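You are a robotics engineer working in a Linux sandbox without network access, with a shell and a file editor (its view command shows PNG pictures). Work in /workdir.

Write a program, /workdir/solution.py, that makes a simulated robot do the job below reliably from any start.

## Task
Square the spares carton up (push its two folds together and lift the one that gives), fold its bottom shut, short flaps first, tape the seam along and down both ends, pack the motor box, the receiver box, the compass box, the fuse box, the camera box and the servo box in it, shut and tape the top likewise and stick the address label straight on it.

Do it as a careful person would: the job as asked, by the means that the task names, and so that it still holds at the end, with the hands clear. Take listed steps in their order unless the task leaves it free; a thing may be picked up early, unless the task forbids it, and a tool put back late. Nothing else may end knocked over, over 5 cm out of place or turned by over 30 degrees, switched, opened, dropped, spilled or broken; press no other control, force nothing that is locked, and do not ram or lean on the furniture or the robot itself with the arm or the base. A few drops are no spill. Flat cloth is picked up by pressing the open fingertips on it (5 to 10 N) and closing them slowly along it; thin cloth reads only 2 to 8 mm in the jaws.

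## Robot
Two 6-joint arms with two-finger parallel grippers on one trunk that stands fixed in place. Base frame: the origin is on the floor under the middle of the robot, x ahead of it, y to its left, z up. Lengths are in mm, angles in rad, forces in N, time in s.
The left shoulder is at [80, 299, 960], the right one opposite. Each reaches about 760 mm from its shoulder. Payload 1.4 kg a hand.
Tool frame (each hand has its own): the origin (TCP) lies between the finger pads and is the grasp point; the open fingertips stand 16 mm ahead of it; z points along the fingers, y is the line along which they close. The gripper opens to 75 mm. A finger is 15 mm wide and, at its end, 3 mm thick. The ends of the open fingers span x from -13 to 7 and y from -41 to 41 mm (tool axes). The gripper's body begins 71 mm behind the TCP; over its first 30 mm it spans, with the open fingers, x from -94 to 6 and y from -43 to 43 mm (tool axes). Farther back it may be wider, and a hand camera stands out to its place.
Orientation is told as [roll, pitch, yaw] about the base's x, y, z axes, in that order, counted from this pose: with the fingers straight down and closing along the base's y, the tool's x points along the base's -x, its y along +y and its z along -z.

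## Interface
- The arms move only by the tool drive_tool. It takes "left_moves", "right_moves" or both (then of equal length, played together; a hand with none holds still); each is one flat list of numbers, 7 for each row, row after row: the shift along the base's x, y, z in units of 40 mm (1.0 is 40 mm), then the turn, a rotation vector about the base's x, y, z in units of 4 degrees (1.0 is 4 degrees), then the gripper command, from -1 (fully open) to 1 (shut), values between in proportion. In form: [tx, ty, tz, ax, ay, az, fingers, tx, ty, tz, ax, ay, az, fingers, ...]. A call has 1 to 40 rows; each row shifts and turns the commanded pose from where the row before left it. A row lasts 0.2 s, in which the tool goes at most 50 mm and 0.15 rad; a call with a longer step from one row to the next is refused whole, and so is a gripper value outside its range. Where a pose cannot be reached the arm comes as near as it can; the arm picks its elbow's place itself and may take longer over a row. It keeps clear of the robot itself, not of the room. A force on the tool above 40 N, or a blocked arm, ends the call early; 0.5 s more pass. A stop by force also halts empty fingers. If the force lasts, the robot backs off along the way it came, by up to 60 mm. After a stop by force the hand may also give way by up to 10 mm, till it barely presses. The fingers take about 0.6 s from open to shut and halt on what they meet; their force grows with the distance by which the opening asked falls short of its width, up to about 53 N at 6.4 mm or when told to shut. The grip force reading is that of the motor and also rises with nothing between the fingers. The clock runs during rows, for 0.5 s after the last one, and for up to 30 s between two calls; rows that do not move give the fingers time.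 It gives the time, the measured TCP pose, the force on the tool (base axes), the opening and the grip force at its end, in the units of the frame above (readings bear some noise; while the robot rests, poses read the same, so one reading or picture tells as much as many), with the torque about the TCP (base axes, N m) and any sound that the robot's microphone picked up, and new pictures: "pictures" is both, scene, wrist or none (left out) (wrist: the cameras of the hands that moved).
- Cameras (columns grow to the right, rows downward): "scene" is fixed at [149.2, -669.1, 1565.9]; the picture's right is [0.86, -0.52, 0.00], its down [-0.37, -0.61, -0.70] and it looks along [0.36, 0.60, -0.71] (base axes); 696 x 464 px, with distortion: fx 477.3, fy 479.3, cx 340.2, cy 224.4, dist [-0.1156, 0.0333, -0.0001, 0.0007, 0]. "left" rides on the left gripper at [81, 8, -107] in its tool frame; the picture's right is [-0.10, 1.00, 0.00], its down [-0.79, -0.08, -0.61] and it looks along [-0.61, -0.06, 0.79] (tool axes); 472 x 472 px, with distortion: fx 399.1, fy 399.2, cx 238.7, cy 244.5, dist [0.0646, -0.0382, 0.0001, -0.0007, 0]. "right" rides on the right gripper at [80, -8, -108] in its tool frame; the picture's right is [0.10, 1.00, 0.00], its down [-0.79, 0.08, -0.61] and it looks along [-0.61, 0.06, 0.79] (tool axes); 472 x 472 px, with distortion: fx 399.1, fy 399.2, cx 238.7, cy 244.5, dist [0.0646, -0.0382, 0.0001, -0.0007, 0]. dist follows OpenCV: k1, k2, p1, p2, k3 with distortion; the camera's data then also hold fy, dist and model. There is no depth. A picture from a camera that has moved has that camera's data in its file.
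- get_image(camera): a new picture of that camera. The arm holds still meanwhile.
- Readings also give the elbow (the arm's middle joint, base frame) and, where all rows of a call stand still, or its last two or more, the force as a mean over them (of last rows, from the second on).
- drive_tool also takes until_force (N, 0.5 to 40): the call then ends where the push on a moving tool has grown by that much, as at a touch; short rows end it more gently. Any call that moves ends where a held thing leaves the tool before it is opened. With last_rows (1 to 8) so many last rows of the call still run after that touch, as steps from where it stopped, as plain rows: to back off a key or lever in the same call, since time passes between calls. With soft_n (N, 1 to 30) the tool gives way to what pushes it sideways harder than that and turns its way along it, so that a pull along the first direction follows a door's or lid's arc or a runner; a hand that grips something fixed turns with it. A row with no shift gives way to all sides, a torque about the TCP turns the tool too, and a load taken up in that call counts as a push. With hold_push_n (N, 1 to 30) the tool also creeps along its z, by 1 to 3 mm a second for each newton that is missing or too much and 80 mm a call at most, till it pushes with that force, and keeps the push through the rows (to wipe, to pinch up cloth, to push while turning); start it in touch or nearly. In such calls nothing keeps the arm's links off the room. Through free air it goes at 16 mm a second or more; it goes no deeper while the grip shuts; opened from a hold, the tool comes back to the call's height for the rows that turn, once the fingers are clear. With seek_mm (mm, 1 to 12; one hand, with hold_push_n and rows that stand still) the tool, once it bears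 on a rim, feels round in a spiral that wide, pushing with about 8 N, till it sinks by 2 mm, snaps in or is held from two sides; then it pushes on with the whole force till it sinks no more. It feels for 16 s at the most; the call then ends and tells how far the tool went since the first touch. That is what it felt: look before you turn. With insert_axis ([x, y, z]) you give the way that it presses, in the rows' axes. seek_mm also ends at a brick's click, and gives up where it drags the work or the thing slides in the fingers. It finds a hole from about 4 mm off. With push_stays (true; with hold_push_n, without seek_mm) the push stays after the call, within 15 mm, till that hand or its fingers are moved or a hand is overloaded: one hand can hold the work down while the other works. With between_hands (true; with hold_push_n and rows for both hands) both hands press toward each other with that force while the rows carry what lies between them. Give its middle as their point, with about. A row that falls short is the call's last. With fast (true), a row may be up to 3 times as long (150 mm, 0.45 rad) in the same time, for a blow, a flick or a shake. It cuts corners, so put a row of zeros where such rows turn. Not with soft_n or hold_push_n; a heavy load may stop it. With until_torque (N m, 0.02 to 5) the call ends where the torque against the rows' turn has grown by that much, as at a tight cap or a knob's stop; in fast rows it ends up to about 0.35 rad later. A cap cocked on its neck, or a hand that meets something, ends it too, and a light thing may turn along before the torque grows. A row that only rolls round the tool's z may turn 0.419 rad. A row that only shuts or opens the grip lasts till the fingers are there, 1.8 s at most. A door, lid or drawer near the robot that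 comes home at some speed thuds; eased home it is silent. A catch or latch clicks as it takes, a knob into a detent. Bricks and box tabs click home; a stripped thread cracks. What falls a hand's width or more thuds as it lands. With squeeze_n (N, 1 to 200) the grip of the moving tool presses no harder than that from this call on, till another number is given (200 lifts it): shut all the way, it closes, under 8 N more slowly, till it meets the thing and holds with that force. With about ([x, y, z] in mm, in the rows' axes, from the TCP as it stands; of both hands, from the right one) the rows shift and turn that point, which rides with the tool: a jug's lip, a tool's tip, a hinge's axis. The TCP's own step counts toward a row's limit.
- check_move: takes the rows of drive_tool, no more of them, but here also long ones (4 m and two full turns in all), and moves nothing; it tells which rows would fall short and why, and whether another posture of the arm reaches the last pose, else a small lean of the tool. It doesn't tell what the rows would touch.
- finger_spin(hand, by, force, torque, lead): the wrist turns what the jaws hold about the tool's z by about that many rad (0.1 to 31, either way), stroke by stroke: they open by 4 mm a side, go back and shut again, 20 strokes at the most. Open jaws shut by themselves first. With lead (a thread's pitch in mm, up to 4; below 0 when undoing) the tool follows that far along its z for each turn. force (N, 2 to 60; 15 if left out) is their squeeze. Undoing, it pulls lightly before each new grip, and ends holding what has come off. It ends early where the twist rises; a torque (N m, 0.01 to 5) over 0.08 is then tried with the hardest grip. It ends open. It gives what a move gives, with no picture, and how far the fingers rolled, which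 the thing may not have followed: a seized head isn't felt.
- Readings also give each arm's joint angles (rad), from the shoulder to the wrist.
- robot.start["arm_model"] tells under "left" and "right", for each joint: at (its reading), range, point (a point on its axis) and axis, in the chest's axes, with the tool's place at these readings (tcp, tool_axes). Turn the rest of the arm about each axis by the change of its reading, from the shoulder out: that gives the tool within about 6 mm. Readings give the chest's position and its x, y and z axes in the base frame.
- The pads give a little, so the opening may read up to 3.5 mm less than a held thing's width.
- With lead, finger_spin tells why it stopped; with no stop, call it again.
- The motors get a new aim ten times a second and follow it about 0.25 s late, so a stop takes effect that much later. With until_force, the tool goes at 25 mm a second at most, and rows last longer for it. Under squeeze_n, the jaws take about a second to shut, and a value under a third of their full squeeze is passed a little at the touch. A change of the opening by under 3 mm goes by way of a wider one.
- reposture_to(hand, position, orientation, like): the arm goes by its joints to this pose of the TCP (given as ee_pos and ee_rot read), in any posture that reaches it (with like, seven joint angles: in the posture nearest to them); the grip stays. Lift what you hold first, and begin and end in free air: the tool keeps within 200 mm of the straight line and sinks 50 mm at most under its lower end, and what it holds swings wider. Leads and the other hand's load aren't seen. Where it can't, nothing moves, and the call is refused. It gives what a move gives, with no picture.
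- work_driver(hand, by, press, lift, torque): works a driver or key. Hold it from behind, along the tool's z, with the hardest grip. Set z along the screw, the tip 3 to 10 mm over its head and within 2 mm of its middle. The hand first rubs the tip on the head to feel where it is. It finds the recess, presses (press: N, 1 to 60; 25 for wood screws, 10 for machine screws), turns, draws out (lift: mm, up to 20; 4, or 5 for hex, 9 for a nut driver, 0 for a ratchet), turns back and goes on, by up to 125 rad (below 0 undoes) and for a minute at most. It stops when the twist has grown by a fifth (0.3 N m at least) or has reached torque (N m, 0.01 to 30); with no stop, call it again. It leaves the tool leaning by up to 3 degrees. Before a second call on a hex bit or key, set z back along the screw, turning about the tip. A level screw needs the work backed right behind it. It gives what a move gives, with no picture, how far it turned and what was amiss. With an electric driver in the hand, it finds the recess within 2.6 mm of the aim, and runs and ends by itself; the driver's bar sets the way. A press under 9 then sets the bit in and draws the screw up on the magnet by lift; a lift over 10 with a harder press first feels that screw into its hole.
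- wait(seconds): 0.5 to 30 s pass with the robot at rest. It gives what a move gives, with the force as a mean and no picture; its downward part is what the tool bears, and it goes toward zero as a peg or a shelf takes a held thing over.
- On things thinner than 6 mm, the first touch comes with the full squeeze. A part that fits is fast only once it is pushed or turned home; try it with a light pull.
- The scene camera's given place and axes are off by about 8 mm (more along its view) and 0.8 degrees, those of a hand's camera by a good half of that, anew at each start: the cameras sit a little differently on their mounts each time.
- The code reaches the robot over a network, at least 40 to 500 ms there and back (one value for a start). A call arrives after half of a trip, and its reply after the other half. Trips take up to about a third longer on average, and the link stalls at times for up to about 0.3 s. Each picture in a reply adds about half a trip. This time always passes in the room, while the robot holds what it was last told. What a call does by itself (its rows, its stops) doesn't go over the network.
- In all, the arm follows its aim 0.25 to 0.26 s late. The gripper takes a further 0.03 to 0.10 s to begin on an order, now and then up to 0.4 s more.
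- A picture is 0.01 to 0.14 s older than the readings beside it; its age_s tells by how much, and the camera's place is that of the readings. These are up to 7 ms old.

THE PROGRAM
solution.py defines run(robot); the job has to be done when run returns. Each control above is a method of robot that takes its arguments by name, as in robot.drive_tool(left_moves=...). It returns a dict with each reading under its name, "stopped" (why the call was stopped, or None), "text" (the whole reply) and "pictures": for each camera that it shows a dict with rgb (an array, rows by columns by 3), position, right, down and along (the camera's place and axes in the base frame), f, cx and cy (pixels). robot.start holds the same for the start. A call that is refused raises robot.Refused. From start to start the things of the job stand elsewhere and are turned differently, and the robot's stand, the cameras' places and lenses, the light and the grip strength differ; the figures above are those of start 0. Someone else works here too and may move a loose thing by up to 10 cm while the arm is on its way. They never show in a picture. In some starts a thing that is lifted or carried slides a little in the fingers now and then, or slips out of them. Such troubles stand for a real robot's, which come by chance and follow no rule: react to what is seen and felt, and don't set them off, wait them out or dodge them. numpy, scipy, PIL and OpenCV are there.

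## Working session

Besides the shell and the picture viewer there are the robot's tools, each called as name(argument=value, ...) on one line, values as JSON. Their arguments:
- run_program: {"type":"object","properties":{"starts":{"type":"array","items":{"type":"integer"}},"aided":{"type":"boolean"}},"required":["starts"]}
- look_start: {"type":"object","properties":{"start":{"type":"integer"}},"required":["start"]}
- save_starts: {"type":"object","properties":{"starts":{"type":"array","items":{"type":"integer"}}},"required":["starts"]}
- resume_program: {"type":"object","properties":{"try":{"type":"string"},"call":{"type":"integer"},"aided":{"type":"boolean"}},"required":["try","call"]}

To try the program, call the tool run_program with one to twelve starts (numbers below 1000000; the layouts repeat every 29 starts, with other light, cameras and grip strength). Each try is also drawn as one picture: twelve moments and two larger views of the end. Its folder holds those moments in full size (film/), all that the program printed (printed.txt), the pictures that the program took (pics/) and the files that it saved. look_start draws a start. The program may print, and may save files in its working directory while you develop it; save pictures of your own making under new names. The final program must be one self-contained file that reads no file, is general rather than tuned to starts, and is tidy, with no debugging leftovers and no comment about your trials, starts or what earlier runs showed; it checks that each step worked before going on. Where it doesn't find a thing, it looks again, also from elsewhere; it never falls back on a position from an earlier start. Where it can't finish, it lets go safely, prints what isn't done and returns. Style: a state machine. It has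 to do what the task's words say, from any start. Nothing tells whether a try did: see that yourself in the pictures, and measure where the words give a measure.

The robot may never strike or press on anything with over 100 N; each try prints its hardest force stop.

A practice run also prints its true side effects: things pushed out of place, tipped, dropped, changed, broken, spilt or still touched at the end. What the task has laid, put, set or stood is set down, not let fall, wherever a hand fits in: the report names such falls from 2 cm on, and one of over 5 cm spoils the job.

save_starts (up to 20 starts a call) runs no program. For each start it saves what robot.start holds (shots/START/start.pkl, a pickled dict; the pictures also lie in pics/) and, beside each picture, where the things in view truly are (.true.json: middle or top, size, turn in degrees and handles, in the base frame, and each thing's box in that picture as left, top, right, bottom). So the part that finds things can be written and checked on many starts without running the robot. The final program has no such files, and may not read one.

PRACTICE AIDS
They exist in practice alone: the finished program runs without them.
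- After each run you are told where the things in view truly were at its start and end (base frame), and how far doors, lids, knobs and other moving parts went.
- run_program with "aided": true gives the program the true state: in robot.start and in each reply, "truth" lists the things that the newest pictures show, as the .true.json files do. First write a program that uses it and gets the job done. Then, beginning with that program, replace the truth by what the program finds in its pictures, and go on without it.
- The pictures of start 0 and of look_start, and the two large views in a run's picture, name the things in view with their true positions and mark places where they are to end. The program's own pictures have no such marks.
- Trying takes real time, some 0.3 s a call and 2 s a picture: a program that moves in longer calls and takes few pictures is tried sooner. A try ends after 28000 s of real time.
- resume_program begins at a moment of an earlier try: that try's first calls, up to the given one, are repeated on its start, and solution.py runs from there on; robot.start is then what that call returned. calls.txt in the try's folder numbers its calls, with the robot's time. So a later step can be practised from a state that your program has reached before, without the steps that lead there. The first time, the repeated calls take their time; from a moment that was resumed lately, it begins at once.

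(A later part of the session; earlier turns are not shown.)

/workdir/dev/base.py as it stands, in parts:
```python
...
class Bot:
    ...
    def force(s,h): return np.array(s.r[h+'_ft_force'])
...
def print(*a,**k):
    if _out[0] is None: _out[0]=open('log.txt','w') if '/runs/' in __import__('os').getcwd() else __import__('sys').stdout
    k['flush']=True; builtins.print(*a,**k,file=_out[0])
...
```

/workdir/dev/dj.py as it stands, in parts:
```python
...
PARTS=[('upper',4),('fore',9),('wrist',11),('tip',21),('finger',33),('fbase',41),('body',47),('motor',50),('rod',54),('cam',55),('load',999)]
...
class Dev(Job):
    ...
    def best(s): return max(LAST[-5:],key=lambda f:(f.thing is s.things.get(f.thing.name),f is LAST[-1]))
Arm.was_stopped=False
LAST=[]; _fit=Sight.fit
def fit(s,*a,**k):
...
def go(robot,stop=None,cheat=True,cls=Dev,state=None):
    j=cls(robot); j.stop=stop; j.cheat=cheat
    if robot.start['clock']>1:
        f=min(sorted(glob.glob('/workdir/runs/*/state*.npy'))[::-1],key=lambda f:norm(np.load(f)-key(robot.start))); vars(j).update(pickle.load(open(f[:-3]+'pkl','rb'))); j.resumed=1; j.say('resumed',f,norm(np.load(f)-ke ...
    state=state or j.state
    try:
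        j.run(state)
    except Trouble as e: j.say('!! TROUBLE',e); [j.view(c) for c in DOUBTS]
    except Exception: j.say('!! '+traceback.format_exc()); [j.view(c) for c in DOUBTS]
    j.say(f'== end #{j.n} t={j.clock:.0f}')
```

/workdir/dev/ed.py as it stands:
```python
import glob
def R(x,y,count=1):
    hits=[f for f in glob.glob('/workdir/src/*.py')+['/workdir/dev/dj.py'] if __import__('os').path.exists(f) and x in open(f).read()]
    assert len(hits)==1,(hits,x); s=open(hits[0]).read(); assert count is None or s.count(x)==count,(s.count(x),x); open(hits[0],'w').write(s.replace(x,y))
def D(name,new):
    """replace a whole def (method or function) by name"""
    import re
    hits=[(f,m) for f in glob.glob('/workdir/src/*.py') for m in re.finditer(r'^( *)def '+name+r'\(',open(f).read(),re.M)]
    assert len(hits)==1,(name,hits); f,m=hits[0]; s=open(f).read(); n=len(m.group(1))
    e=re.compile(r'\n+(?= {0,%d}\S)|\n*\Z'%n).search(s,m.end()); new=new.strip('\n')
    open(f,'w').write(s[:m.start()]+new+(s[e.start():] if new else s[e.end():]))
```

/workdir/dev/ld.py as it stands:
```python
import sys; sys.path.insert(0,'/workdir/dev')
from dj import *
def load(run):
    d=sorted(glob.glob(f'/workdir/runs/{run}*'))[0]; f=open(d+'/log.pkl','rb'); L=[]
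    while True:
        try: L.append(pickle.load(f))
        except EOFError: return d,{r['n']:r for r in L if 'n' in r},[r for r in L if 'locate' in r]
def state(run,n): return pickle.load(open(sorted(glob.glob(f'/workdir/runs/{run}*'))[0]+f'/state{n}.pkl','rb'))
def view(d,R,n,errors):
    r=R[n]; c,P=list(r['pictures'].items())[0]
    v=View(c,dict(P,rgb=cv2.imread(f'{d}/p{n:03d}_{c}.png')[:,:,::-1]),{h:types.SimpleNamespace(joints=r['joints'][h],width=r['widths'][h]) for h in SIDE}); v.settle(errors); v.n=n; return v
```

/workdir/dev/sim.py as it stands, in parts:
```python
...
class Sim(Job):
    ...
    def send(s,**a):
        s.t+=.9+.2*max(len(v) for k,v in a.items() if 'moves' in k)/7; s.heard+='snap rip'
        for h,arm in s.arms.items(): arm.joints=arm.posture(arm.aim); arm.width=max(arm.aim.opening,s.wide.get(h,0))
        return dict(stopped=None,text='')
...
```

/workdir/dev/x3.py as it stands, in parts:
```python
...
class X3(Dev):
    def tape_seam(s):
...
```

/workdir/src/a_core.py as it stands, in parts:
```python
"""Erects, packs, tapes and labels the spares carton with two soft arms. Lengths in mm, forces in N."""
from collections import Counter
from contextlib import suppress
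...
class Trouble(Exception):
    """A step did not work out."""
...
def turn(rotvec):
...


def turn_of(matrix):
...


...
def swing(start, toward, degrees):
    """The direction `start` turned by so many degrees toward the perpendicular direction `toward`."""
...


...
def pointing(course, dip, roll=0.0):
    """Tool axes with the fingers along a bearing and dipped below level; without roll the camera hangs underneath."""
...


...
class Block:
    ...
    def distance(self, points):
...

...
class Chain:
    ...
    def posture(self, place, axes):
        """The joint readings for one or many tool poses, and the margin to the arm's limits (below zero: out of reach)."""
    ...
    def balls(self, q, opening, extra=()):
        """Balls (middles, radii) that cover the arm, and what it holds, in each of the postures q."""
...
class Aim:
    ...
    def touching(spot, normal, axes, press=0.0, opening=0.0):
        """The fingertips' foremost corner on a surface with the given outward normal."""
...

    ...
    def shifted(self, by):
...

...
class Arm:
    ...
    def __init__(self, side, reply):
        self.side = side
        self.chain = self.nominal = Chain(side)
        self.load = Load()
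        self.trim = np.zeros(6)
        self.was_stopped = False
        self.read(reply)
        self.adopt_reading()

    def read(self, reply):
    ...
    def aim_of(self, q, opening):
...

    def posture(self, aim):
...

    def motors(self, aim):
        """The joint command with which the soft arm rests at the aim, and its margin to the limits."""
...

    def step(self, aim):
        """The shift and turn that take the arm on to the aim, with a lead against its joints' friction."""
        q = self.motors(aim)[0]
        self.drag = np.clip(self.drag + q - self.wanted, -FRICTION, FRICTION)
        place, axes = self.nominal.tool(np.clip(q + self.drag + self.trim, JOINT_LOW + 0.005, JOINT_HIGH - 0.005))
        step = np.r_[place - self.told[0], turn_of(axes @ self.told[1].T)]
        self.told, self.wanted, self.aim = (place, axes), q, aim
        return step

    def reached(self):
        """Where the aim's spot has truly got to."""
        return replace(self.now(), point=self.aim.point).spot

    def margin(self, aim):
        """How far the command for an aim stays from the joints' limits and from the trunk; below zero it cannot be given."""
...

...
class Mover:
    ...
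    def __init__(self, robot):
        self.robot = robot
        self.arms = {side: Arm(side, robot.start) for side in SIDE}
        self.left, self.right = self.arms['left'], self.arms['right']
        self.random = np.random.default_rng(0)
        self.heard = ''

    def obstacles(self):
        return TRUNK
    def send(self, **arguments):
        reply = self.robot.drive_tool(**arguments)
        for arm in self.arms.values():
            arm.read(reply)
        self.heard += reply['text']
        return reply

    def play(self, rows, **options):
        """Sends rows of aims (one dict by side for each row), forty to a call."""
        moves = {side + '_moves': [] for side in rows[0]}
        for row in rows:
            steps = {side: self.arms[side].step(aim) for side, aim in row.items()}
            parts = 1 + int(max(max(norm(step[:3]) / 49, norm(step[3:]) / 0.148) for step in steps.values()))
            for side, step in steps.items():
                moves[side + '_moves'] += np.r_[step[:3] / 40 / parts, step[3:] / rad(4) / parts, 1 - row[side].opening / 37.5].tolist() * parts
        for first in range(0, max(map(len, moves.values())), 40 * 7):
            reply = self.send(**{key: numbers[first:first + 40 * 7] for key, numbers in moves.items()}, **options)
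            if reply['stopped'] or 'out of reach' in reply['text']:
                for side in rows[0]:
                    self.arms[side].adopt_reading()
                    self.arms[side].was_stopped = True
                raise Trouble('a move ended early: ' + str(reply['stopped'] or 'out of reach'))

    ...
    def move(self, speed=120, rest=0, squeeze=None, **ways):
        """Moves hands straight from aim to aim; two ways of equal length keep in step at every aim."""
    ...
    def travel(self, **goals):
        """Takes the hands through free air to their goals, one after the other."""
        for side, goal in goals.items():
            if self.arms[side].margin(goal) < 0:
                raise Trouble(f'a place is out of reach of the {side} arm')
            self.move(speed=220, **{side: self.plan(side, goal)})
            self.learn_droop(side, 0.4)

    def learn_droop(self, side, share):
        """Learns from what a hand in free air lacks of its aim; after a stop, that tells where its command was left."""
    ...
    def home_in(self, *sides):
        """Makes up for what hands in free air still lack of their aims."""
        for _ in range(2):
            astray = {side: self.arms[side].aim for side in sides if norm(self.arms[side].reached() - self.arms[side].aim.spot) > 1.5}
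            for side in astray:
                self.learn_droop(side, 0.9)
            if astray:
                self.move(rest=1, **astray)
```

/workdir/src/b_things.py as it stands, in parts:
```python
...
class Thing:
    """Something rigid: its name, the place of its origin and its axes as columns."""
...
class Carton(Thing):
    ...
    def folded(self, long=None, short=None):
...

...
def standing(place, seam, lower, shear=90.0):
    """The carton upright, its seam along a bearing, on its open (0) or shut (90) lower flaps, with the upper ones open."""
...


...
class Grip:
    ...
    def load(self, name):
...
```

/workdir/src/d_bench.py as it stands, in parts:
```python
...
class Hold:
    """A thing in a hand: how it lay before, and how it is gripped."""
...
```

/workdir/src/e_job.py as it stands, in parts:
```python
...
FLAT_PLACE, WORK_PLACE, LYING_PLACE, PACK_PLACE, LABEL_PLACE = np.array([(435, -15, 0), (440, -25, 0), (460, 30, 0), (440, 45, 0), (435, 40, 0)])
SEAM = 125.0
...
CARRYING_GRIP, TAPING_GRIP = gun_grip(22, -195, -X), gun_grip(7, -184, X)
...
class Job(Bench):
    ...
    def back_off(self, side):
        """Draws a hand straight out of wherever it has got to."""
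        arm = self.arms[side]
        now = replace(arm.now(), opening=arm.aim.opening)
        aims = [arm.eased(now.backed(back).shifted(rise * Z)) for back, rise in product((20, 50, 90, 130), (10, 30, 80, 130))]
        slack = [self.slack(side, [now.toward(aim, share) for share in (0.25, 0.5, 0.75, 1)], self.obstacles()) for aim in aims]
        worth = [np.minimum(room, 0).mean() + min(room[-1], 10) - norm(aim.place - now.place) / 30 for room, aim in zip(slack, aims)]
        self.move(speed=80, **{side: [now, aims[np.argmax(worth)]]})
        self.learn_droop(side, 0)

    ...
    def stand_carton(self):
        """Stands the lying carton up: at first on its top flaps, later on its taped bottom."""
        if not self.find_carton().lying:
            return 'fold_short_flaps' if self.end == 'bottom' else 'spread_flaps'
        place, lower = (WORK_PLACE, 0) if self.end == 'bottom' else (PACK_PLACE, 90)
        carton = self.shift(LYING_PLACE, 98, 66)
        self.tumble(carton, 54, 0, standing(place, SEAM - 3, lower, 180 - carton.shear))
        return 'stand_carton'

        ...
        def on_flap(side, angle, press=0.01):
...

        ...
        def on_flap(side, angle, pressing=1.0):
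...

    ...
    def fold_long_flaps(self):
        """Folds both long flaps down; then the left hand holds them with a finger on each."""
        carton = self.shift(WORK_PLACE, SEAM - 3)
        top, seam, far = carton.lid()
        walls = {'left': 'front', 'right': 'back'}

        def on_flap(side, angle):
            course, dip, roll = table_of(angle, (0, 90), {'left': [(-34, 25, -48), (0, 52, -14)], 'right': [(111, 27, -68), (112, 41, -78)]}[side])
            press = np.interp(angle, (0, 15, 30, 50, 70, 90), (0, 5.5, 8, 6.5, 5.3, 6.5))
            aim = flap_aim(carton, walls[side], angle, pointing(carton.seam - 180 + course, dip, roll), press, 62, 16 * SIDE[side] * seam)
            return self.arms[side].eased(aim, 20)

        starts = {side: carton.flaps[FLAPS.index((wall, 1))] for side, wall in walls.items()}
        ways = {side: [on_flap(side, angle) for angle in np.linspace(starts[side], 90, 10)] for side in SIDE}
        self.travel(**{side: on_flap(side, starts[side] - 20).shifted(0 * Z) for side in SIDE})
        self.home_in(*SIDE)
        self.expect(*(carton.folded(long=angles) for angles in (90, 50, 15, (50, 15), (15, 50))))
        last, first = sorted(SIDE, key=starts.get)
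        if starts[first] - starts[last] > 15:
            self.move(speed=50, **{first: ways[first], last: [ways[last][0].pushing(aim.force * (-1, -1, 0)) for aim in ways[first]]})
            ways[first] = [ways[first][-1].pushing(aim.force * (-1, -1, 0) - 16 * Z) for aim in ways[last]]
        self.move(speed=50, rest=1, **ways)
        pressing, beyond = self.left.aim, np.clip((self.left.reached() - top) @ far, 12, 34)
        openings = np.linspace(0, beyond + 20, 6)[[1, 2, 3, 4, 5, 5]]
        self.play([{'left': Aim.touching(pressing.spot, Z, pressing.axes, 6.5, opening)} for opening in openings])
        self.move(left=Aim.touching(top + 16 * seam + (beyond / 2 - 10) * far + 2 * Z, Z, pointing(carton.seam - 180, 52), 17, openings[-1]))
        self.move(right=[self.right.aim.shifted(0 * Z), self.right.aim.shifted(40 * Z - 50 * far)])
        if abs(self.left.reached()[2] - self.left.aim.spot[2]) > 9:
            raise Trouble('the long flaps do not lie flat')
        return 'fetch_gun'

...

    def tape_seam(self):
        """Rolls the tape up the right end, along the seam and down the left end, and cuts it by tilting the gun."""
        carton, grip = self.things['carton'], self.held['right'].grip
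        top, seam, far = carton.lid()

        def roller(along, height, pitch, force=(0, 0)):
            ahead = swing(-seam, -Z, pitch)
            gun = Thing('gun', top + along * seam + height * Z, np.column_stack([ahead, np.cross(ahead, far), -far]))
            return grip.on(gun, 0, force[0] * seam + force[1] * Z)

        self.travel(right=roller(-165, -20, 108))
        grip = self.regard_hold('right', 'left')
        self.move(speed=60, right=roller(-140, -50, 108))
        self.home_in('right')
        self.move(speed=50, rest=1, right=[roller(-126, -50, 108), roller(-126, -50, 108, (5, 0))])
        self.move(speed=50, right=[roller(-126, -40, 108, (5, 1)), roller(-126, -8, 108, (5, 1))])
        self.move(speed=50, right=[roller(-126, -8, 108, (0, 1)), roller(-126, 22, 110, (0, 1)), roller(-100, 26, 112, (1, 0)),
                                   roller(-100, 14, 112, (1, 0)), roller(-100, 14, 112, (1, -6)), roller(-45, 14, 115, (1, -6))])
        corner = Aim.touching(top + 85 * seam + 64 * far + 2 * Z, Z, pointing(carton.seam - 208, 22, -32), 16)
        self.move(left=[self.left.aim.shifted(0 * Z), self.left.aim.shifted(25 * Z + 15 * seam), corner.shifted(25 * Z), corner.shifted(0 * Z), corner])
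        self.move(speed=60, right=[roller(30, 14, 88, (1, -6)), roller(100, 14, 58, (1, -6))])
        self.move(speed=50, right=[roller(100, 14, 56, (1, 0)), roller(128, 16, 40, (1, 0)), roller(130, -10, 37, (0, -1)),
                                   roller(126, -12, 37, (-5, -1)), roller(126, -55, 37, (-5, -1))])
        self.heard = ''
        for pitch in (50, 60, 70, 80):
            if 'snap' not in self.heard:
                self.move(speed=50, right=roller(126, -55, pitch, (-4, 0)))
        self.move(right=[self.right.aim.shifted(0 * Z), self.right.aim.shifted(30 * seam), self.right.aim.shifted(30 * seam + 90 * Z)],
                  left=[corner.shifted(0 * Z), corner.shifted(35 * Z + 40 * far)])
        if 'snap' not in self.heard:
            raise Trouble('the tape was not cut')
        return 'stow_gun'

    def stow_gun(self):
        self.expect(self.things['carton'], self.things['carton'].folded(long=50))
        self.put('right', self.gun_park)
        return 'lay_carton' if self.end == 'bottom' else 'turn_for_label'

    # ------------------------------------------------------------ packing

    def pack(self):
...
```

View /workdir/v/a.png

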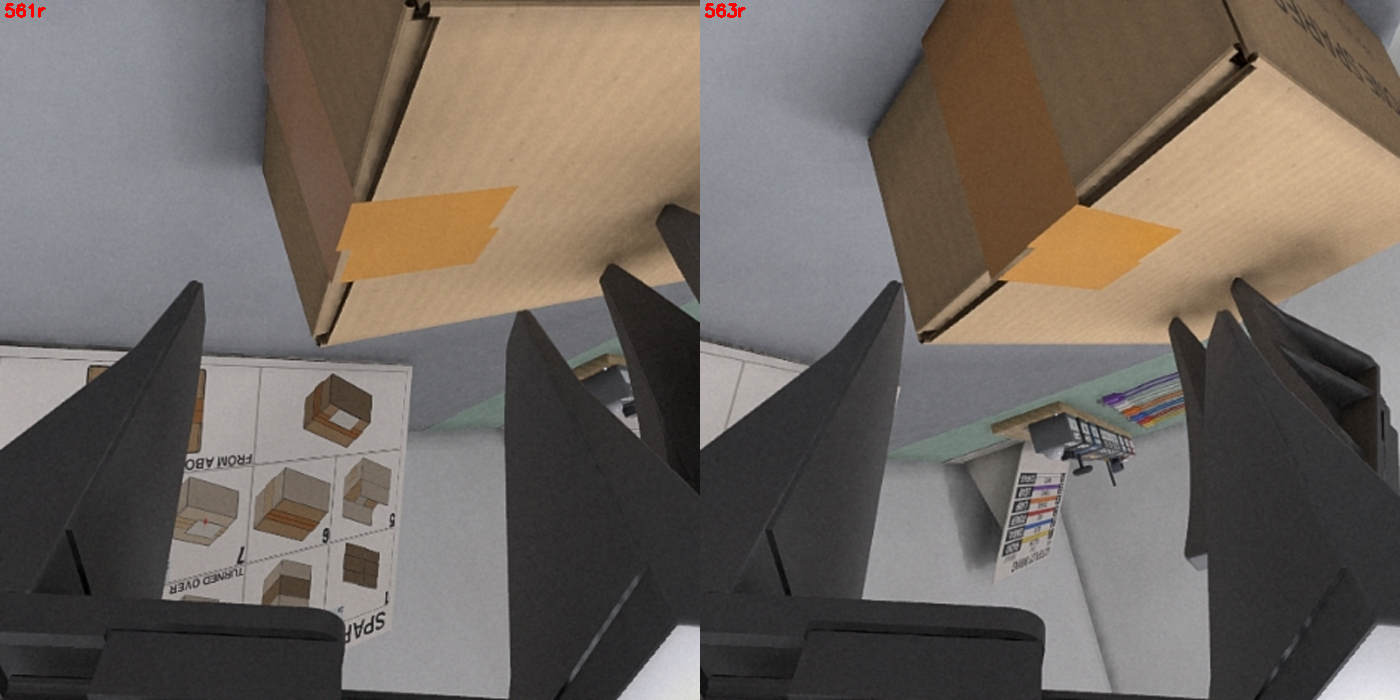

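```bash
cd /workdir && cat > /tmp/a.py <<'EOF'
import sys; sys.path.insert(0,'/workdir/dev')
from sim import *
from ld import state
def name(j): return [n for n,k in PARTS if j-1<k][0]+str(j)
class S2(Sim):
    def play(s,rows,**o):
        if not s.trav:
            W=[];V=[]
            for r in rows:
              for mode,out in((0,W),(1,V)):
                B=[a.nominal.balls(a.motors(r.get(h,a.aim))[0] if h in r or not mode else a.posture(a.aim),r.get(h,a.aim).opening) for h,a in s.arms.items()]
                g=norm(B[0][0][0][:,None]-B[1][0][0],axis=-1)-B[0][1][:,None]-B[1][1]; i,j=np.unravel_index(g.argmin(),g.shape); out.append((round(g.min()),name(i),name(j)))
            print(list(rows[0]),[w[0] for w in W],min(W),min(V))
        super().play(rows,**o)
    def regard_hold(s,side,*a): return s.held[side].grip
for run,n in [('043',446),('035_start4',187),('034_start5',134)]:
    j=S2(10); st=state(run,n); vars(j).update({k:st[k] for k in('arms','left','right','things','held')}); j.state='x'; j.tape_seam(); print(j.out)
EOF
python3 /tmp/a.py | cut -c1-200
```

```text
['right'] [243, 236, 228, 221] (221, 'wrist11', 'body47') (185, 'fbase35', 'body47')
['right'] [212, 205, 200, 195, 190, 185, 185] (185, 'wrist11', 'body47') (147, 'fbase35', 'body47')
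['right'] [186, 187, 187, 187, 188, 189] (186, 'wrist11', 'body47') (149, 'fbase35', 'body47')
['right'] [199, 206, 212, 218, 223, 227, 227, 218, 209, 203, 202, 204, 202, 201, 199, 192, 183, 174, 165, 156] (156, 'wrist11', 'body47') (121, 'fbase35', 'cam55')
['left'] [150, 142, 132, 124, 122, 127, 149, 166, 182, 198, 216, 234, 245, 249, 257, 266, 278] (122, 'fbase35', 'cam55') (119, 'fbase35', 'cam55')
['right'] [269, 261, 253, 244, 236, 228, 221, 213, 204, 196, 188, 181, 173, 166, 159, 153, 147, 142, 137, 132, 122, 112, 101, 91, 80, 71, 62, 55] (55, 'fore6', 'fbase34') (57, 'fore9', 'tip12')
['right'] [51, 46, 42, 38, 30, 23, 19, 16, 13, 9, 4, 3, 6, 10, 15, 10, 8, 8, 7, 8, 8, 9, 11, 14, 16] (3, 'upper3', 'body43') (7, 'upper2', 'wrist11')
['right'] [21, 25, 32, 40, 47] (21, 'upper2', 'wrist11') (26, 'upper2', 'wrist11')
['right', 'left'] [44, 41, 23, 22, 20, 9, -6] (-6, 'upper4', 'fbase34') (-6, 'upper4', 'fbase34')
["  x:447 right gap (-2, 'wrist', 15)/25"]
['right'] [236, 228, 221, 214] (214, 'wrist11', 'body47') (190, 'fbase35', 'body47')
['right'] [205, 198, 192, 187, 182, 174, 174] (174, 'wrist11', 'tip14') (150, 'fbase34', 'tip14')
['right'] [174, 173, 174, 174, 175, 176] (173, 'wrist11', 'tip14') (149, 'fbase34', 'tip14')
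['right'] [186, 196, 204, 210, 215, 221, 222, 215, 206, 197, 197, 198, 198, 196, 194, 187, 178, 170, 161, 151] (151, 'wrist11', 'tip20') (127, 'fbase35', 'cam55')
['left'] [146, 141, 138, 130, 129, 136, 157, 173, 189, 206, 224, 242, 250, 256, 264, 275, 288] (129, 'fbase35', 'cam55') (127, 'fbase35', 'cam55')
['right'] [280, 272, 263, 255, 247, 239, 231, 222, 213, 205, 197, 189, 181, 174, 167, 160, 154, 149, 143, 139, 135, 131, 123, 113, 104, 95, 86, 78] (78, 'fore9', 'tip12') (67, 'fore9', 'tip12')
['right'] [82, 83, 81, 80, 75, 66, 57, 50, 44, 39, 37, 36, 36, 36, 35, 37, 40, 41, 43, 46, 47, 47, 47, 49, 51] (35, 'fore8', 'tip12') (37, 'fore8', 'tip12')
['right'] [51, 52, 54, 56, 59] (51, 'fore9', 'tip12') (58, 'body46', 'tip14')
['right', 'left'] [48, 39, 36, 36, 48, 45, 42] (36, 'fore9', 'tip12') (36, 'fore9', 'tip12')
[]Traceback (most recent call last):
  File "/tmp/a.py", line 17, in <module>
    j=S2(10); st=state(run,n); vars(j).update({k:st[k] for k in('arms','left','right','things','held')}); j.state='x'; j.tape_seam(); print(j.out)
                                                                                                                       ~~~~~~~~~~~^^
  File "/workdir/src/e_job.py", line 428, in tape_seam
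    carton, grip = self.things['carton'], self.held['right'].grip
                                          ^^^^^^^^^^^^^^^^^^^^^^^
AttributeError: 'tuple' object has no attribute 'grip'
```

```bash
cd /workdir && cat > /tmp/c.py <<'EOF'
import sys; sys.path.insert(0,'/workdir/dev')
from sim import *
j=Sim(0); j.right.load=TAPING_GRIP.load('gun')
def ev(x,y,D,lower,course,dip,roll,ca=85,cf=64,P=37):
    carton=standing((x,y),D,lower); top,seam,far=carton.lid()
    def roller(along,height,pitch,force=(0,0)):
        ahead=swing(-seam,-Z,pitch)
        return TAPING_GRIP.on(Thing('gun',top+along*seam+height*Z,np.column_stack([ahead,np.cross(ahead,far),-far])),0,force[0]*seam+force[1]*Z)
    W=[roller(30,14,88,(0,-6)),roller(102,14,58,(0,-6)),roller(128,16,P+3),roller(126,-10,P,(-5,0)),roller(126,-43,P,(-5,0)),roller(126,-43,60,(-4,0)),roller(150,-43,60),roller(140,0,70)]
    W0=[roller(-140,-43,108),roller(-126,-43,108,(5,0)),roller(-126,22,110),roller(-102,14,112,(0,-6)),roller(-45,14,115,(0,-6))]
    c=Aim.touching(top+ca*seam+cf*far+2*Z,Z,pointing(D-180+course,dip,roll),16)
    A,ra=j.left.nominal.balls(np.array([j.left.motors(c)[0],j.left.posture(c)]),0); B,rb=j.right.nominal.balls(np.array([j.right.motors(w)[0] for w in W]),22)
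    g=(norm(A[0][:,None]-B[:,None],axis=-1)-ra[:,None]-rb).min()
    B,rb=j.right.nominal.balls(np.array([j.right.posture(w) for w in W]),22,j.right.load.balls); g2=(norm(A[1][:,None]-B[:,None],axis=-1)-ra[:,None]-rb).min()
    gc=(np.min([b.distance(A[1]) for b in carton.folded(90,90).blocks]+[A[1][:,2]-TABLE],0)-ra)[33:].min()
    return [round(v) for v in (g,g2,gc,100*j.left.margin(c),100*min(j.right.margin(w) for w in W),100*min(j.right.margin(w) for w in W0))]
if __name__=='__main__':
  for lower in (0,90):
    b=dict(x=440,y=-25,D=122,lower=lower,course=-28,dip=22,roll=-32); print(lower,ev(**b))
    for k,vs in dict(x=(420,460),y=(-5,-45,-65),D=(110,116,128,134),course=(-18,-40,-50),dip=(32,42,52),roll=(-10,-60),P=(30,42)).items(): print('  ',k,*[f'{v}:{ev(**dict(b,**{k:v}))}' for v in vs])
EOF
python3 /tmp/c.py
```

```text
0 [-4, 11, 29, 41, 53, 83]
   x 420:[4, 16, 29, 41, 48, 83] 460:[-11, 5, 29, 41, 57, 83]
   y -5:[-15, 11, 29, 39, 52, 89] -45:[6, 10, 29, 43, 54, 78] -65:[16, 12, 29, 46, 55, 73]
   D 110:[-47, -40, 29, 35, 38, 77] 116:[-38, -2, 29, 37, 45, 88] 128:[26, 20, 29, 47, 61, 73] 134:[52, 33, 29, 56, 69, 64]
   course -18:[16, -6, 30, 52, 53, 83] -40:[-9, -36, 28, 35, 53, 83] -50:[-2, -40, 29, -10, 53, 83]
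   dip 32:[-11, 19, 34, 58, 53, 83] 42:[-22, 11, 38, 67, 53, 83] 52:[-36, -4, 42, 53, 53, 83]
   roll -10:[5, 6, 29, 42, 53, 83] -60:[-9, 2, 28, 40, 53, 83]
   P 30:[-5, 15, 29, 41, 49, 83] 42:[2, 0, 29, 41, 56, 83]
90 [17, 35, 29, 41, 53, 63]
   x 420:[16, 29, 29, 41, 48, 60] 460:[15, 35, 29, 41, 57, 66]
   y -5:[4, 26, 29, 39, 49, 62] -45:[28, 35, 29, 43, 54, 64] -65:[38, 35, 29, 46, 55, 66]
   D 110:[-41, -13, 29, 35, 38, 52] 116:[-8, 19, 29, 37, 45, 57] 128:[36, 35, 29, 47, 57, 70] 134:[56, 35, 29, 56, 48, 64]
   course -18:[22, 22, 30, 52, 53, 63] -40:[-2, 7, 28, 35, 53, 63] -50:[6, -26, 29, 15, 53, 63]
   dip 32:[14, 35, 34, 58, 53, 63] 42:[9, 23, 38, 76, 53, 63] 52:[1, 15, 42, 81, 53, 63]
   roll -10:[21, 33, 29, 42, 53, 63] -60:[11, 29, 28, 40, 53, 63]
   P 30:[12, 29, 29, 41, 41, 63] 42:[24, 34, 29, 41, 56, 63]
```

```bash
cd /workdir && cat > /tmp/e.py <<'EOF'
import sys; sys.path.insert(0,'/workdir/dev')
from ed import *
R("""        self.trim = np.zeros(6)
        self.was_stopped = False
""","")
R("q + self.drag + self.trim,","q + self.drag,")
R("""                    self.arms[side].was_stopped = True
""","")
D('learn_droop','')
R("""    def reached(self):""",'''    def learn_droop(self, share):
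        """Takes a share of what the hand lacks of its aim, in free air, into the commands from now on."""
        aim, now = self.aim_of(self.wanted, 0), self.now()
        shift, angle = aim.place - now.place, turn_of(aim.axes @ now.axes.T)
        self.told = self.told[0] - share * shift, turn(-share * angle) @ self.told[1]

    def reached(self):''')
R("aim, now = self.aim_of(self.wanted, 0), self.now()","aim, now = self.aim_of(self.posture(self.aim), 0), self.now()")
R("self.learn_droop(side, 0.4)","self.arms[side].learn_droop(0.5)")
R("self.learn_droop(side, 0.9)","self.arms[side].learn_droop(0.9)")
R("self.learn_droop(side, 0)","self.home_in(side)")
R("min(room[-1], 10) - norm(aim.place - now.place) / 30","min(room[-1], 70) / 5 - norm(aim.place - now.place) / 30")
R("Arm.was_stopped=False\n","")
R("self.heard = ''\n\n    def obstacles","self.heard = []\n\n    def obstacles")
R("self.heard += reply['text']","self.heard += re.findall(r'\\w+', str(reply.get('heard') or ''))")
R("from collections import Counter","import re\nfrom collections import Counter")
R("press, 62, 16 * SIDE[side] * seam)","press, 66 - angle / 22, 16 * SIDE[side] * seam)")
R("on_flap(side, starts[side] - 20)","on_flap(side, starts[side] - 14)")
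R("""        self.move(speed=50, rest=1, **ways)
""","""        self.move(speed=50, rest=1, **ways)
        if (self.left.reached() - self.right.reached()) @ far > 62:
            raise Trouble('a long flap does not go down')
""")
D('tape_seam','''
    def tape_seam(self):
        """Rolls the tape up the right end, along the seam and down the left end, and cuts it by tilting the gun."""
        carton, grip = self.things['carton'], self.held['right'].grip
        top, seam, far = carton.lid()

        def roller(along, height, pitch, push=0.0, press=0.0):
            ahead = swing(-seam, -Z, pitch)
            gun = Thing('gun', top + along * seam + height * Z, np.column_stack([ahead, np.cross(ahead, far), -far]))
            return grip.on(gun, 0, push * seam - press * Z)

        def on_top(along, press=6.0):
            return roller(along, 14, np.interp(along, (-100, -45, 30, 100), (110, 115, 88, 58)), press=press)

        def roll(*way, back_to):
            """Tape is heard to rip off the roll only while it sticks without a gap; in silence the roller goes back for the gap."""
            for steps in (way, [*back_to, way[-1]]):
                self.heard = []
                self.move(speed=50, right=list(steps))
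                if 'rip' in self.heard:
                    return self.heard
            raise Trouble('the tape does not stick')

        self.travel(right=roller(-165, -20, 108))
        grip = self.regard_hold('right', 'left')
        self.move(speed=60, right=roller(-138, -43, 108))
        self.home_in('right')
        roll(roller(-126, -43, 108), roller(-126, -43, 108, 5), back_to=[roller(-126, -36, 108, 7)])
        roll(roller(-126, -8, 108, 5), back_to=[roller(-126, -40, 108, 7)])
        sounds = roll(roller(-127, -8, 108), roller(-127, 22, 109), roller(-102, 25, 110), on_top(-102, 0), on_top(-102), back_to=[on_top(-109)])
        sounds += roll(on_top(-72), back_to=[on_top(-100, 8)]) + roll(on_top(-44), back_to=[on_top(-90, 8)])
        corner = Aim.touching(top + 85 * seam + 64 * far + 2 * Z, Z, pointing(carton.seam - 206, 25, -25), 16)
        self.move(left=[self.left.aim.shifted(0 * Z), self.left.aim.shifted(25 * Z + 15 * seam), corner.shifted(25 * Z), corner.shifted(0 * Z), corner])
        for along in (5, 54, 103):
            sounds += roll(on_top(along), back_to=[on_top(along - 49, 8), on_top(along - 90, 8)])
        sounds += roll(on_top(103, 0), roller(128, 17, 40), roller(131, -9, 37), roller(126, -10, 37, -5), back_to=[roller(126, -3, 37, -4)])
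        sounds += roll(roller(126, -27, 37, -5), back_to=[roller(126, -12, 37, -6)])
        self.heard = []
        self.move(speed=50, right=roller(126, -43, 37, -5))
        for pitch in (52, 62, 72, 82):
            if self.heard[-1:] != ['snap']:
                self.move(speed=50, right=roller(126, -43, pitch, -4))
        self.move(right=[self.right.aim.shifted(0 * Z), self.right.aim.shifted(14 * seam), roller(138, 45, 70)])
        self.move(left=[corner.shifted(0 * Z), corner.shifted(35 * Z + 40 * far)])
        if 'snap' in sounds or self.heard[-1:] != ['snap']:
            raise Trouble('the tape did not come off in one piece')
        return 'stow_gun'
''')
s=open('/workdir/dev/sim.py').read()
s=s.replace("s.heard+='snap rip'","s.heard+=['rip' if 'roll' in [f.name for f in traceback.extract_stack()] else 'snap']*(s.state=='tape_seam')")
s=s.replace("        super().play(rows,**o)\n","""        if not s.trav:
            g=s.between(rows)
            if g[0]<10: s.out.append(f'  {s.state}:{ln} arms {g}/{len(rows)}')
        super().play(rows,**o)
    def between(s,rows):
        (A,ra),(B,rb)=[a.nominal.balls(np.array([a.motors(r.get(h,a.aim))[0] for r in rows]),rows[0].get(h,a.aim).opening) for h,a in s.arms.items()]
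        g=norm(A[:,:,None]-B[:,None],axis=-1)-ra[:,None]-rb; k,i,j=np.unravel_index(g.argmin(),g.shape); nm=lambda j:[n for n,k in PARTS if j-1<k][0]
        return round(g.min()),nm(i),nm(j),int(k)
""")
open('/workdir/dev/sim.py','w').write(s)
EOF
python3 /tmp/e.py
cat > dev/sweep.py <<'EOF'
"""margins of a state as a function of the carton's pose"""
from sim import *
class S(Sim):
    def travel(s,**g):
        for h,a in g.items(): s.arms[h].aim=a; s.arms[h].joints=s.arms[h].posture(a); s.m[h].append(s.arms[h].margin(a))
    def shift(s,*a): return s.things['carton']
    def regard_hold(s,side,*a): return s.held[side].grip
    def play(s,rows,**o):
        for h in rows[0]: s.m[h]+=[s.arms[h].margin(r[h]) for r in rows]
        s.g.append(s.between(rows))
        for h,a in rows[-1].items(): s.arms[h].aim=a
        s.send(left_moves=[0]*7)
def ev(state,x,y,D,lower):
    j=S(0); j.m={h:[] for h in SIDE}; j.g=[]; j.state=state; c=standing((x,y),D,lower)
    if state=='fold_short_flaps' and lower: c=c.folded(short=-60); j.spread=True
    if state=='tape_seam': j.held['right']=Hold(None,TAPING_GRIP); j.right.load=TAPING_GRIP.load('gun'); j.left.aim=Aim.touching(c.lid()[0],Z,pointing(D-180,52),17,38)
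    j.things={'carton':c}; getattr(j,state)()
    return f"{100*min(j.m['left']):.0f}/{100*min(j.m['right']):.0f}/{min(j.g)[0]}"
if __name__=='__main__':
  for state in sys.argv[1:]:
    for lower in (0,90):
        b=dict(x=440,y=45 if lower and state!='fold_long_flaps' and state!='tape_seam' else -25,D=130,lower=lower)
        print(state,lower,ev(state,**b),*[f'{k}{v:+}:{ev(state,**dict(b,**{k:b[k]+v}))}' for k,vs in dict(x=(-20,20),y=(-20,20),D=(-6,6)).items() for v in vs])
EOF
cd dev; python3 sweep.py fold_short_flaps fold_long_flaps tape_seam; python3 -c "
from ld import *
d,R,L=load('043'); print(repr(R[457]['heard']),R[456].get('heard'))"
```

```text
fold_short_flaps 0 35/4/27 x-20:39/9/28 x+20:30/3/27 y-20:31/3/26 y+20:39/3/29 D-6:35/16/31 D+6:35/2/23
fold_short_flaps 90 9/9/33 x-20:5/26/32 x+20:26/2/34 y-20:9/18/31 y+20:9/3/35 D-6:24/19/37 D+6:4/3/29
fold_long_flaps 0 49/27/21 x-20:50/30/22 x+20:35/25/20 y-20:51/22/21 y+20:47/32/20 D-6:19/41/18 D+6:55/12/23
fold_long_flaps 90 49/27/29 x-20:50/24/30 x+20:49/25/29 y-20:51/22/31 y+20:47/32/27 D-6:45/26/25 D+6:55/12/32
tape_seam 0 52/64/41 x-20:53/59/42 x+20:52/68/36 y-20:56/64/44 y+20:50/63/30 D-6:47/55/13 D+6:60/61/48
tape_seam 90 52/49/39 x-20:53/34/32 x+20:52/50/41 y-20:56/45/42 y+20:50/43/25 D-6:47/55/26 D+6:60/40/43
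'snap, rip, rip' None
```

```bash
cd /workdir && cat > /tmp/e.py <<'EOF'
import sys; sys.path.insert(0,'/workdir/dev')
from ed import *
R("import re\nfrom","from")
R("self.heard += re.findall(r'\\w+', str(reply.get('heard') or ''))","self.heard += (reply.get('heard') or '').replace(',', ' ').split()")
R("carton = self.shift(WORK_PLACE, SEAM - 3)","carton = self.shift(WORK_PLACE, SEAM + 5)")
R("standing(place, SEAM - 3, lower,","standing(place, SEAM + 1, lower,")
EOF
python3 /tmp/e.py
cat > solution.py <<'EOF'
import sys; sys.path.insert(0,'/workdir/dev')
from dj import *
Dev.limit=1
def run(robot): go(robot,cheat=False)
EOF
```

```text
(no output)
```

resume_program(try="043_start4", call=407, aided=true)

```text
start 4: the program ran to its end; ended at 775 s after 4 calls; force stops 0; side effects: none; picture: runs/047_start4/film.png
truly, at the start (base frame, mm): motor box middle [405.0, 237.0, 759.0], turned -95.0 degrees; spares carton inside top [538.0, 45.0, 823.0], turned -178.0 degrees; receiver box middle [427.0, 394.0, 752.0], turned -6.0 degrees; compass box middle [481.0, 303.0, 754.0], turned 159.0 degrees; fuse box middle [614.0, 260.0, 753.0], turned -144.0 degrees; camera box middle [655.0, 437.0, 758.0], turned 178.0 degrees; servo box middle [513.0, 436.0, 754.0], turned 140.0 degrees; address label middle [676.0, -459.0, 815.0], turned -89.0 degrees; spares carton back top flap middle [384.0, -97.0, 751.0], turned to 0.0 degrees (shut 90.0, open 0.0); spares carton back wall middle [381.0, -6.0, 751.0], turned to 178.0 degrees (shut 90.0, open 0.0); spares carton right bottom flap middle [347.0, 80.0, 745.0], turned to -0.0 degrees (shut 90.0, open 0.0); spares carton back bottom flap middle [377.0, 85.0, 751.0], turned to 0.0 degrees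 (shut 90.0, open 0.0); spares carton front top flap middle [544.0, -91.0, 742.0], turned to 0.0 degrees (shut 90.0, open 0.0); spares carton left top flap middle [574.0, -86.0, 748.0], turned to 0.0 degrees (shut 90.0, open 0.0); red tape gun middle [502.0, -271.0, 769.0], turned 10.0 degrees; spares carton left wall middle [570.0, 2.0, 748.0], turned to 2.0 degrees (shut 90.0, open 0.0)
truly, at the end (base frame, mm): spares carton middle [504.0, 98.0, 792.0], turned -54.0 degrees; motor box middle [413.0, 29.0, 790.0], turned -52.0 degrees; fuse box middle [431.0, 8.0, 760.0], turned 126.0 degrees; camera box middle [463.0, 67.0, 793.0], turned 126.0 degrees; address label middle [676.0, -459.0, 815.0], turned -89.0 degrees; spares carton right top flap middle [481.0, -11.0, 835.0], turned to 95.5 degrees (shut 90.0, open 0.0); spares carton right wall middle [506.0, -43.0, 792.0], turned to 87.6 degrees (shut 90.0, open 0.0); spares carton back top flap middle [375.0, -4.0, 884.0], turned to -0.9 degrees (shut 90.0, open 0.0); spares carton left top flap middle [399.0, 106.0, 836.0], turned to 95.1 degrees (shut 90.0, open 0.0); spares carton front top flap middle [504.0, 98.0, 884.0], turned to 0.3 degrees (shut 90.0, open 0.0); spares carton left wall middle [374.0, 138.0, 792.0], turned to 87.6 degrees (shut 90.0, open 0.0); spares carton back wall middle [376.0, -4.0, 792.0], turned to 92.4 degrees (shut 90.0, open 0.0); spares carton right bottom flap middle [481.0, -11.0, 746.0], turned to 89.8 degrees (shut 90.0, open 0.0); carton leaflet middle [853.0, 74.0, 873.0], turned -88.0 degrees; red tape gun middle [422.0, -439.0, 769.0], turned 38.0 degrees
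truly, parts that move: spares carton back top flap turns from 90 (shut) to 0 (open) degrees: 0 at the start, -0.9 to 0 on the way, -0.9 at the end; spares carton back wall turns from 90 (shut) to 0 (open) degrees: 178 at the start, 92.4 to 178 on the way, 92.4 at the end; spares carton right bottom flap turns from 90 (shut) to 0 (open) degrees: -0 at the start, -0 to 92.2 on the way, 89.8 at the end; spares carton back bottom flap turns from 90 (shut) to 0 (open) degrees: 0 at the start, 0 to 90.2 on the way, 90 at the end; spares carton front top flap turns from 90 (shut) to 0 (open) degrees: 0 at the start, 0 to 1.1 on the way, 0.3 at the end; spares carton left top flap turns from 90 (shut) to 0 (open) degrees: 0 at the start, -58.7 to 172 on the way, 95.1 at the end; spares carton left wall turns from 90 (shut) to 0 (open) degrees: 2 at the start, 2 to 87.6 on the way, 87.6 at the end; spares carton right top flap turns from 90 (shut) to 0 (open) degrees: -62.2 at the start, -62.2 to 172 on the way, 95.5 at the end
```

```bash
cd /workdir && dev/ll 047 421 640 200 | sed -E 's/ [lr]t=9[456]//g; s/ w22//'
```

```text
--- 047_start4
```

```bash
cd /workdir && tail -4 runs/047*/log.txt; sed -i "s/j.resumed=1; j.say/j.resumed=1; j.heard=[]; j.say/" dev/dj.py
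```

```text
    self.heard += (reply.get('heard') or '').replace(',', ' ').split()
TypeError: can only concatenate str (not "list") to str

== end #411 t=773
```

resume_program(try="043_start4", call=407, aided=true)

```text
start 4: the program ran to its end; ended at 1172 s after 195 calls; force stops 0; side effects: none; picture: runs/048_start4/film.png
truly, at the start (base frame, mm): motor box middle [405.0, 237.0, 759.0], turned -95.0 degrees; spares carton inside top [538.0, 45.0, 823.0], turned -178.0 degrees; receiver box middle [427.0, 394.0, 752.0], turned -6.0 degrees; compass box middle [481.0, 303.0, 754.0], turned 159.0 degrees; fuse box middle [614.0, 260.0, 753.0], turned -144.0 degrees; camera box middle [655.0, 437.0, 758.0], turned 178.0 degrees; servo box middle [513.0, 436.0, 754.0], turned 140.0 degrees; address label middle [676.0, -459.0, 815.0], turned -89.0 degrees; spares carton back top flap middle [384.0, -97.0, 751.0], turned to 0.0 degrees (shut 90.0, open 0.0); spares carton back wall middle [381.0, -6.0, 751.0], turned to 178.0 degrees (shut 90.0, open 0.0); spares carton right bottom flap middle [347.0, 80.0, 745.0], turned to -0.0 degrees (shut 90.0, open 0.0); spares carton back bottom flap middle [377.0, 85.0, 751.0], turned to 0.0 degrees (shut 90.0, open 0.0); spares carton front top flap middle [544.0, -91.0, 742.0], turned to 0.0 degrees (shut 90.0, open 0.0); spares carton left top flap middle [574.0, -86.0, 748.0], turned to 0.0 degrees (shut 90.0, open 0.0); red tape gun middle [502.0, -271.0, 769.0], turned 10.0 degrees; spares carton left wall middle [570.0, 2.0, 748.0], turned to 2.0 degrees (shut 90.0, open 0.0)
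truly, at the end (base frame, mm): spares carton middle [530.0, 39.0, 792.0], turned -94.0 degrees; address label middle [419.0, 24.0, 845.0], turned -4.0 degrees; red tape gun middle [499.0, -269.0, 769.0], turned 10.0 degrees; spares carton left wall middle [456.0, 153.0, 792.0], turned to 87.7 degrees (shut 90.0, open 0.0); spares carton left top flap middle [455.0, 113.0, 836.0], turned to 94.9 degrees (shut 90.0, open 0.0); spares carton back top flap middle [407.0, 41.0, 843.0], turned to 90.2 degrees (shut 90.0, open 0.0); spares carton right wall middle [441.0, -70.0, 792.0], turned to 87.7 degrees (shut 90.0, open 0.0); spares carton back wall middle [367.0, 44.0, 792.0], turned to 92.3 degrees (shut 90.0, open 0.0); spares carton right top flap middle [442.0, -29.0, 836.0], turned to 95.1 degrees (shut 90.0, open 0.0)
truly, parts that move: spares carton back top flap turns from 90 (shut) to 0 (open) degrees: 0 at the start, -0.9 to 90.4 on the way, 90.2 at the end; spares carton back wall turns from 90 (shut) to 0 (open) degrees: 178 at the start, 92.3 to 178 on the way, 92.3 at the end; spares carton right bottom flap turns from 90 (shut) to 0 (open) degrees: -0 at the start, -0 to 89.8 on the way, 89.7 at the end; spares carton back bottom flap turns from 90 (shut) to 0 (open) degrees: 0 at the start, 0 to 90 on the way, 90 at the end; spares carton front top flap turns from 90 (shut) to 0 (open) degrees: 0 at the start, 0 to 90.5 on the way, 90.3 at the end; spares carton left top flap turns from 90 (shut) to 0 (open) degrees: 0 at the start, 0 to 95.4 on the way, 94.9 at the end; spares carton left wall turns from 90 (shut) to 0 (open) degrees: 2 at the start, 2 to 87.7 on the way, 87.7 at the end; spares carton right top flap turns from 90 (shut) to 0 (open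) degrees: 95.5 at the start, 95.1 to 95.5 on the way, 95.1 at the end
tape_seam: the tape does not stick
```

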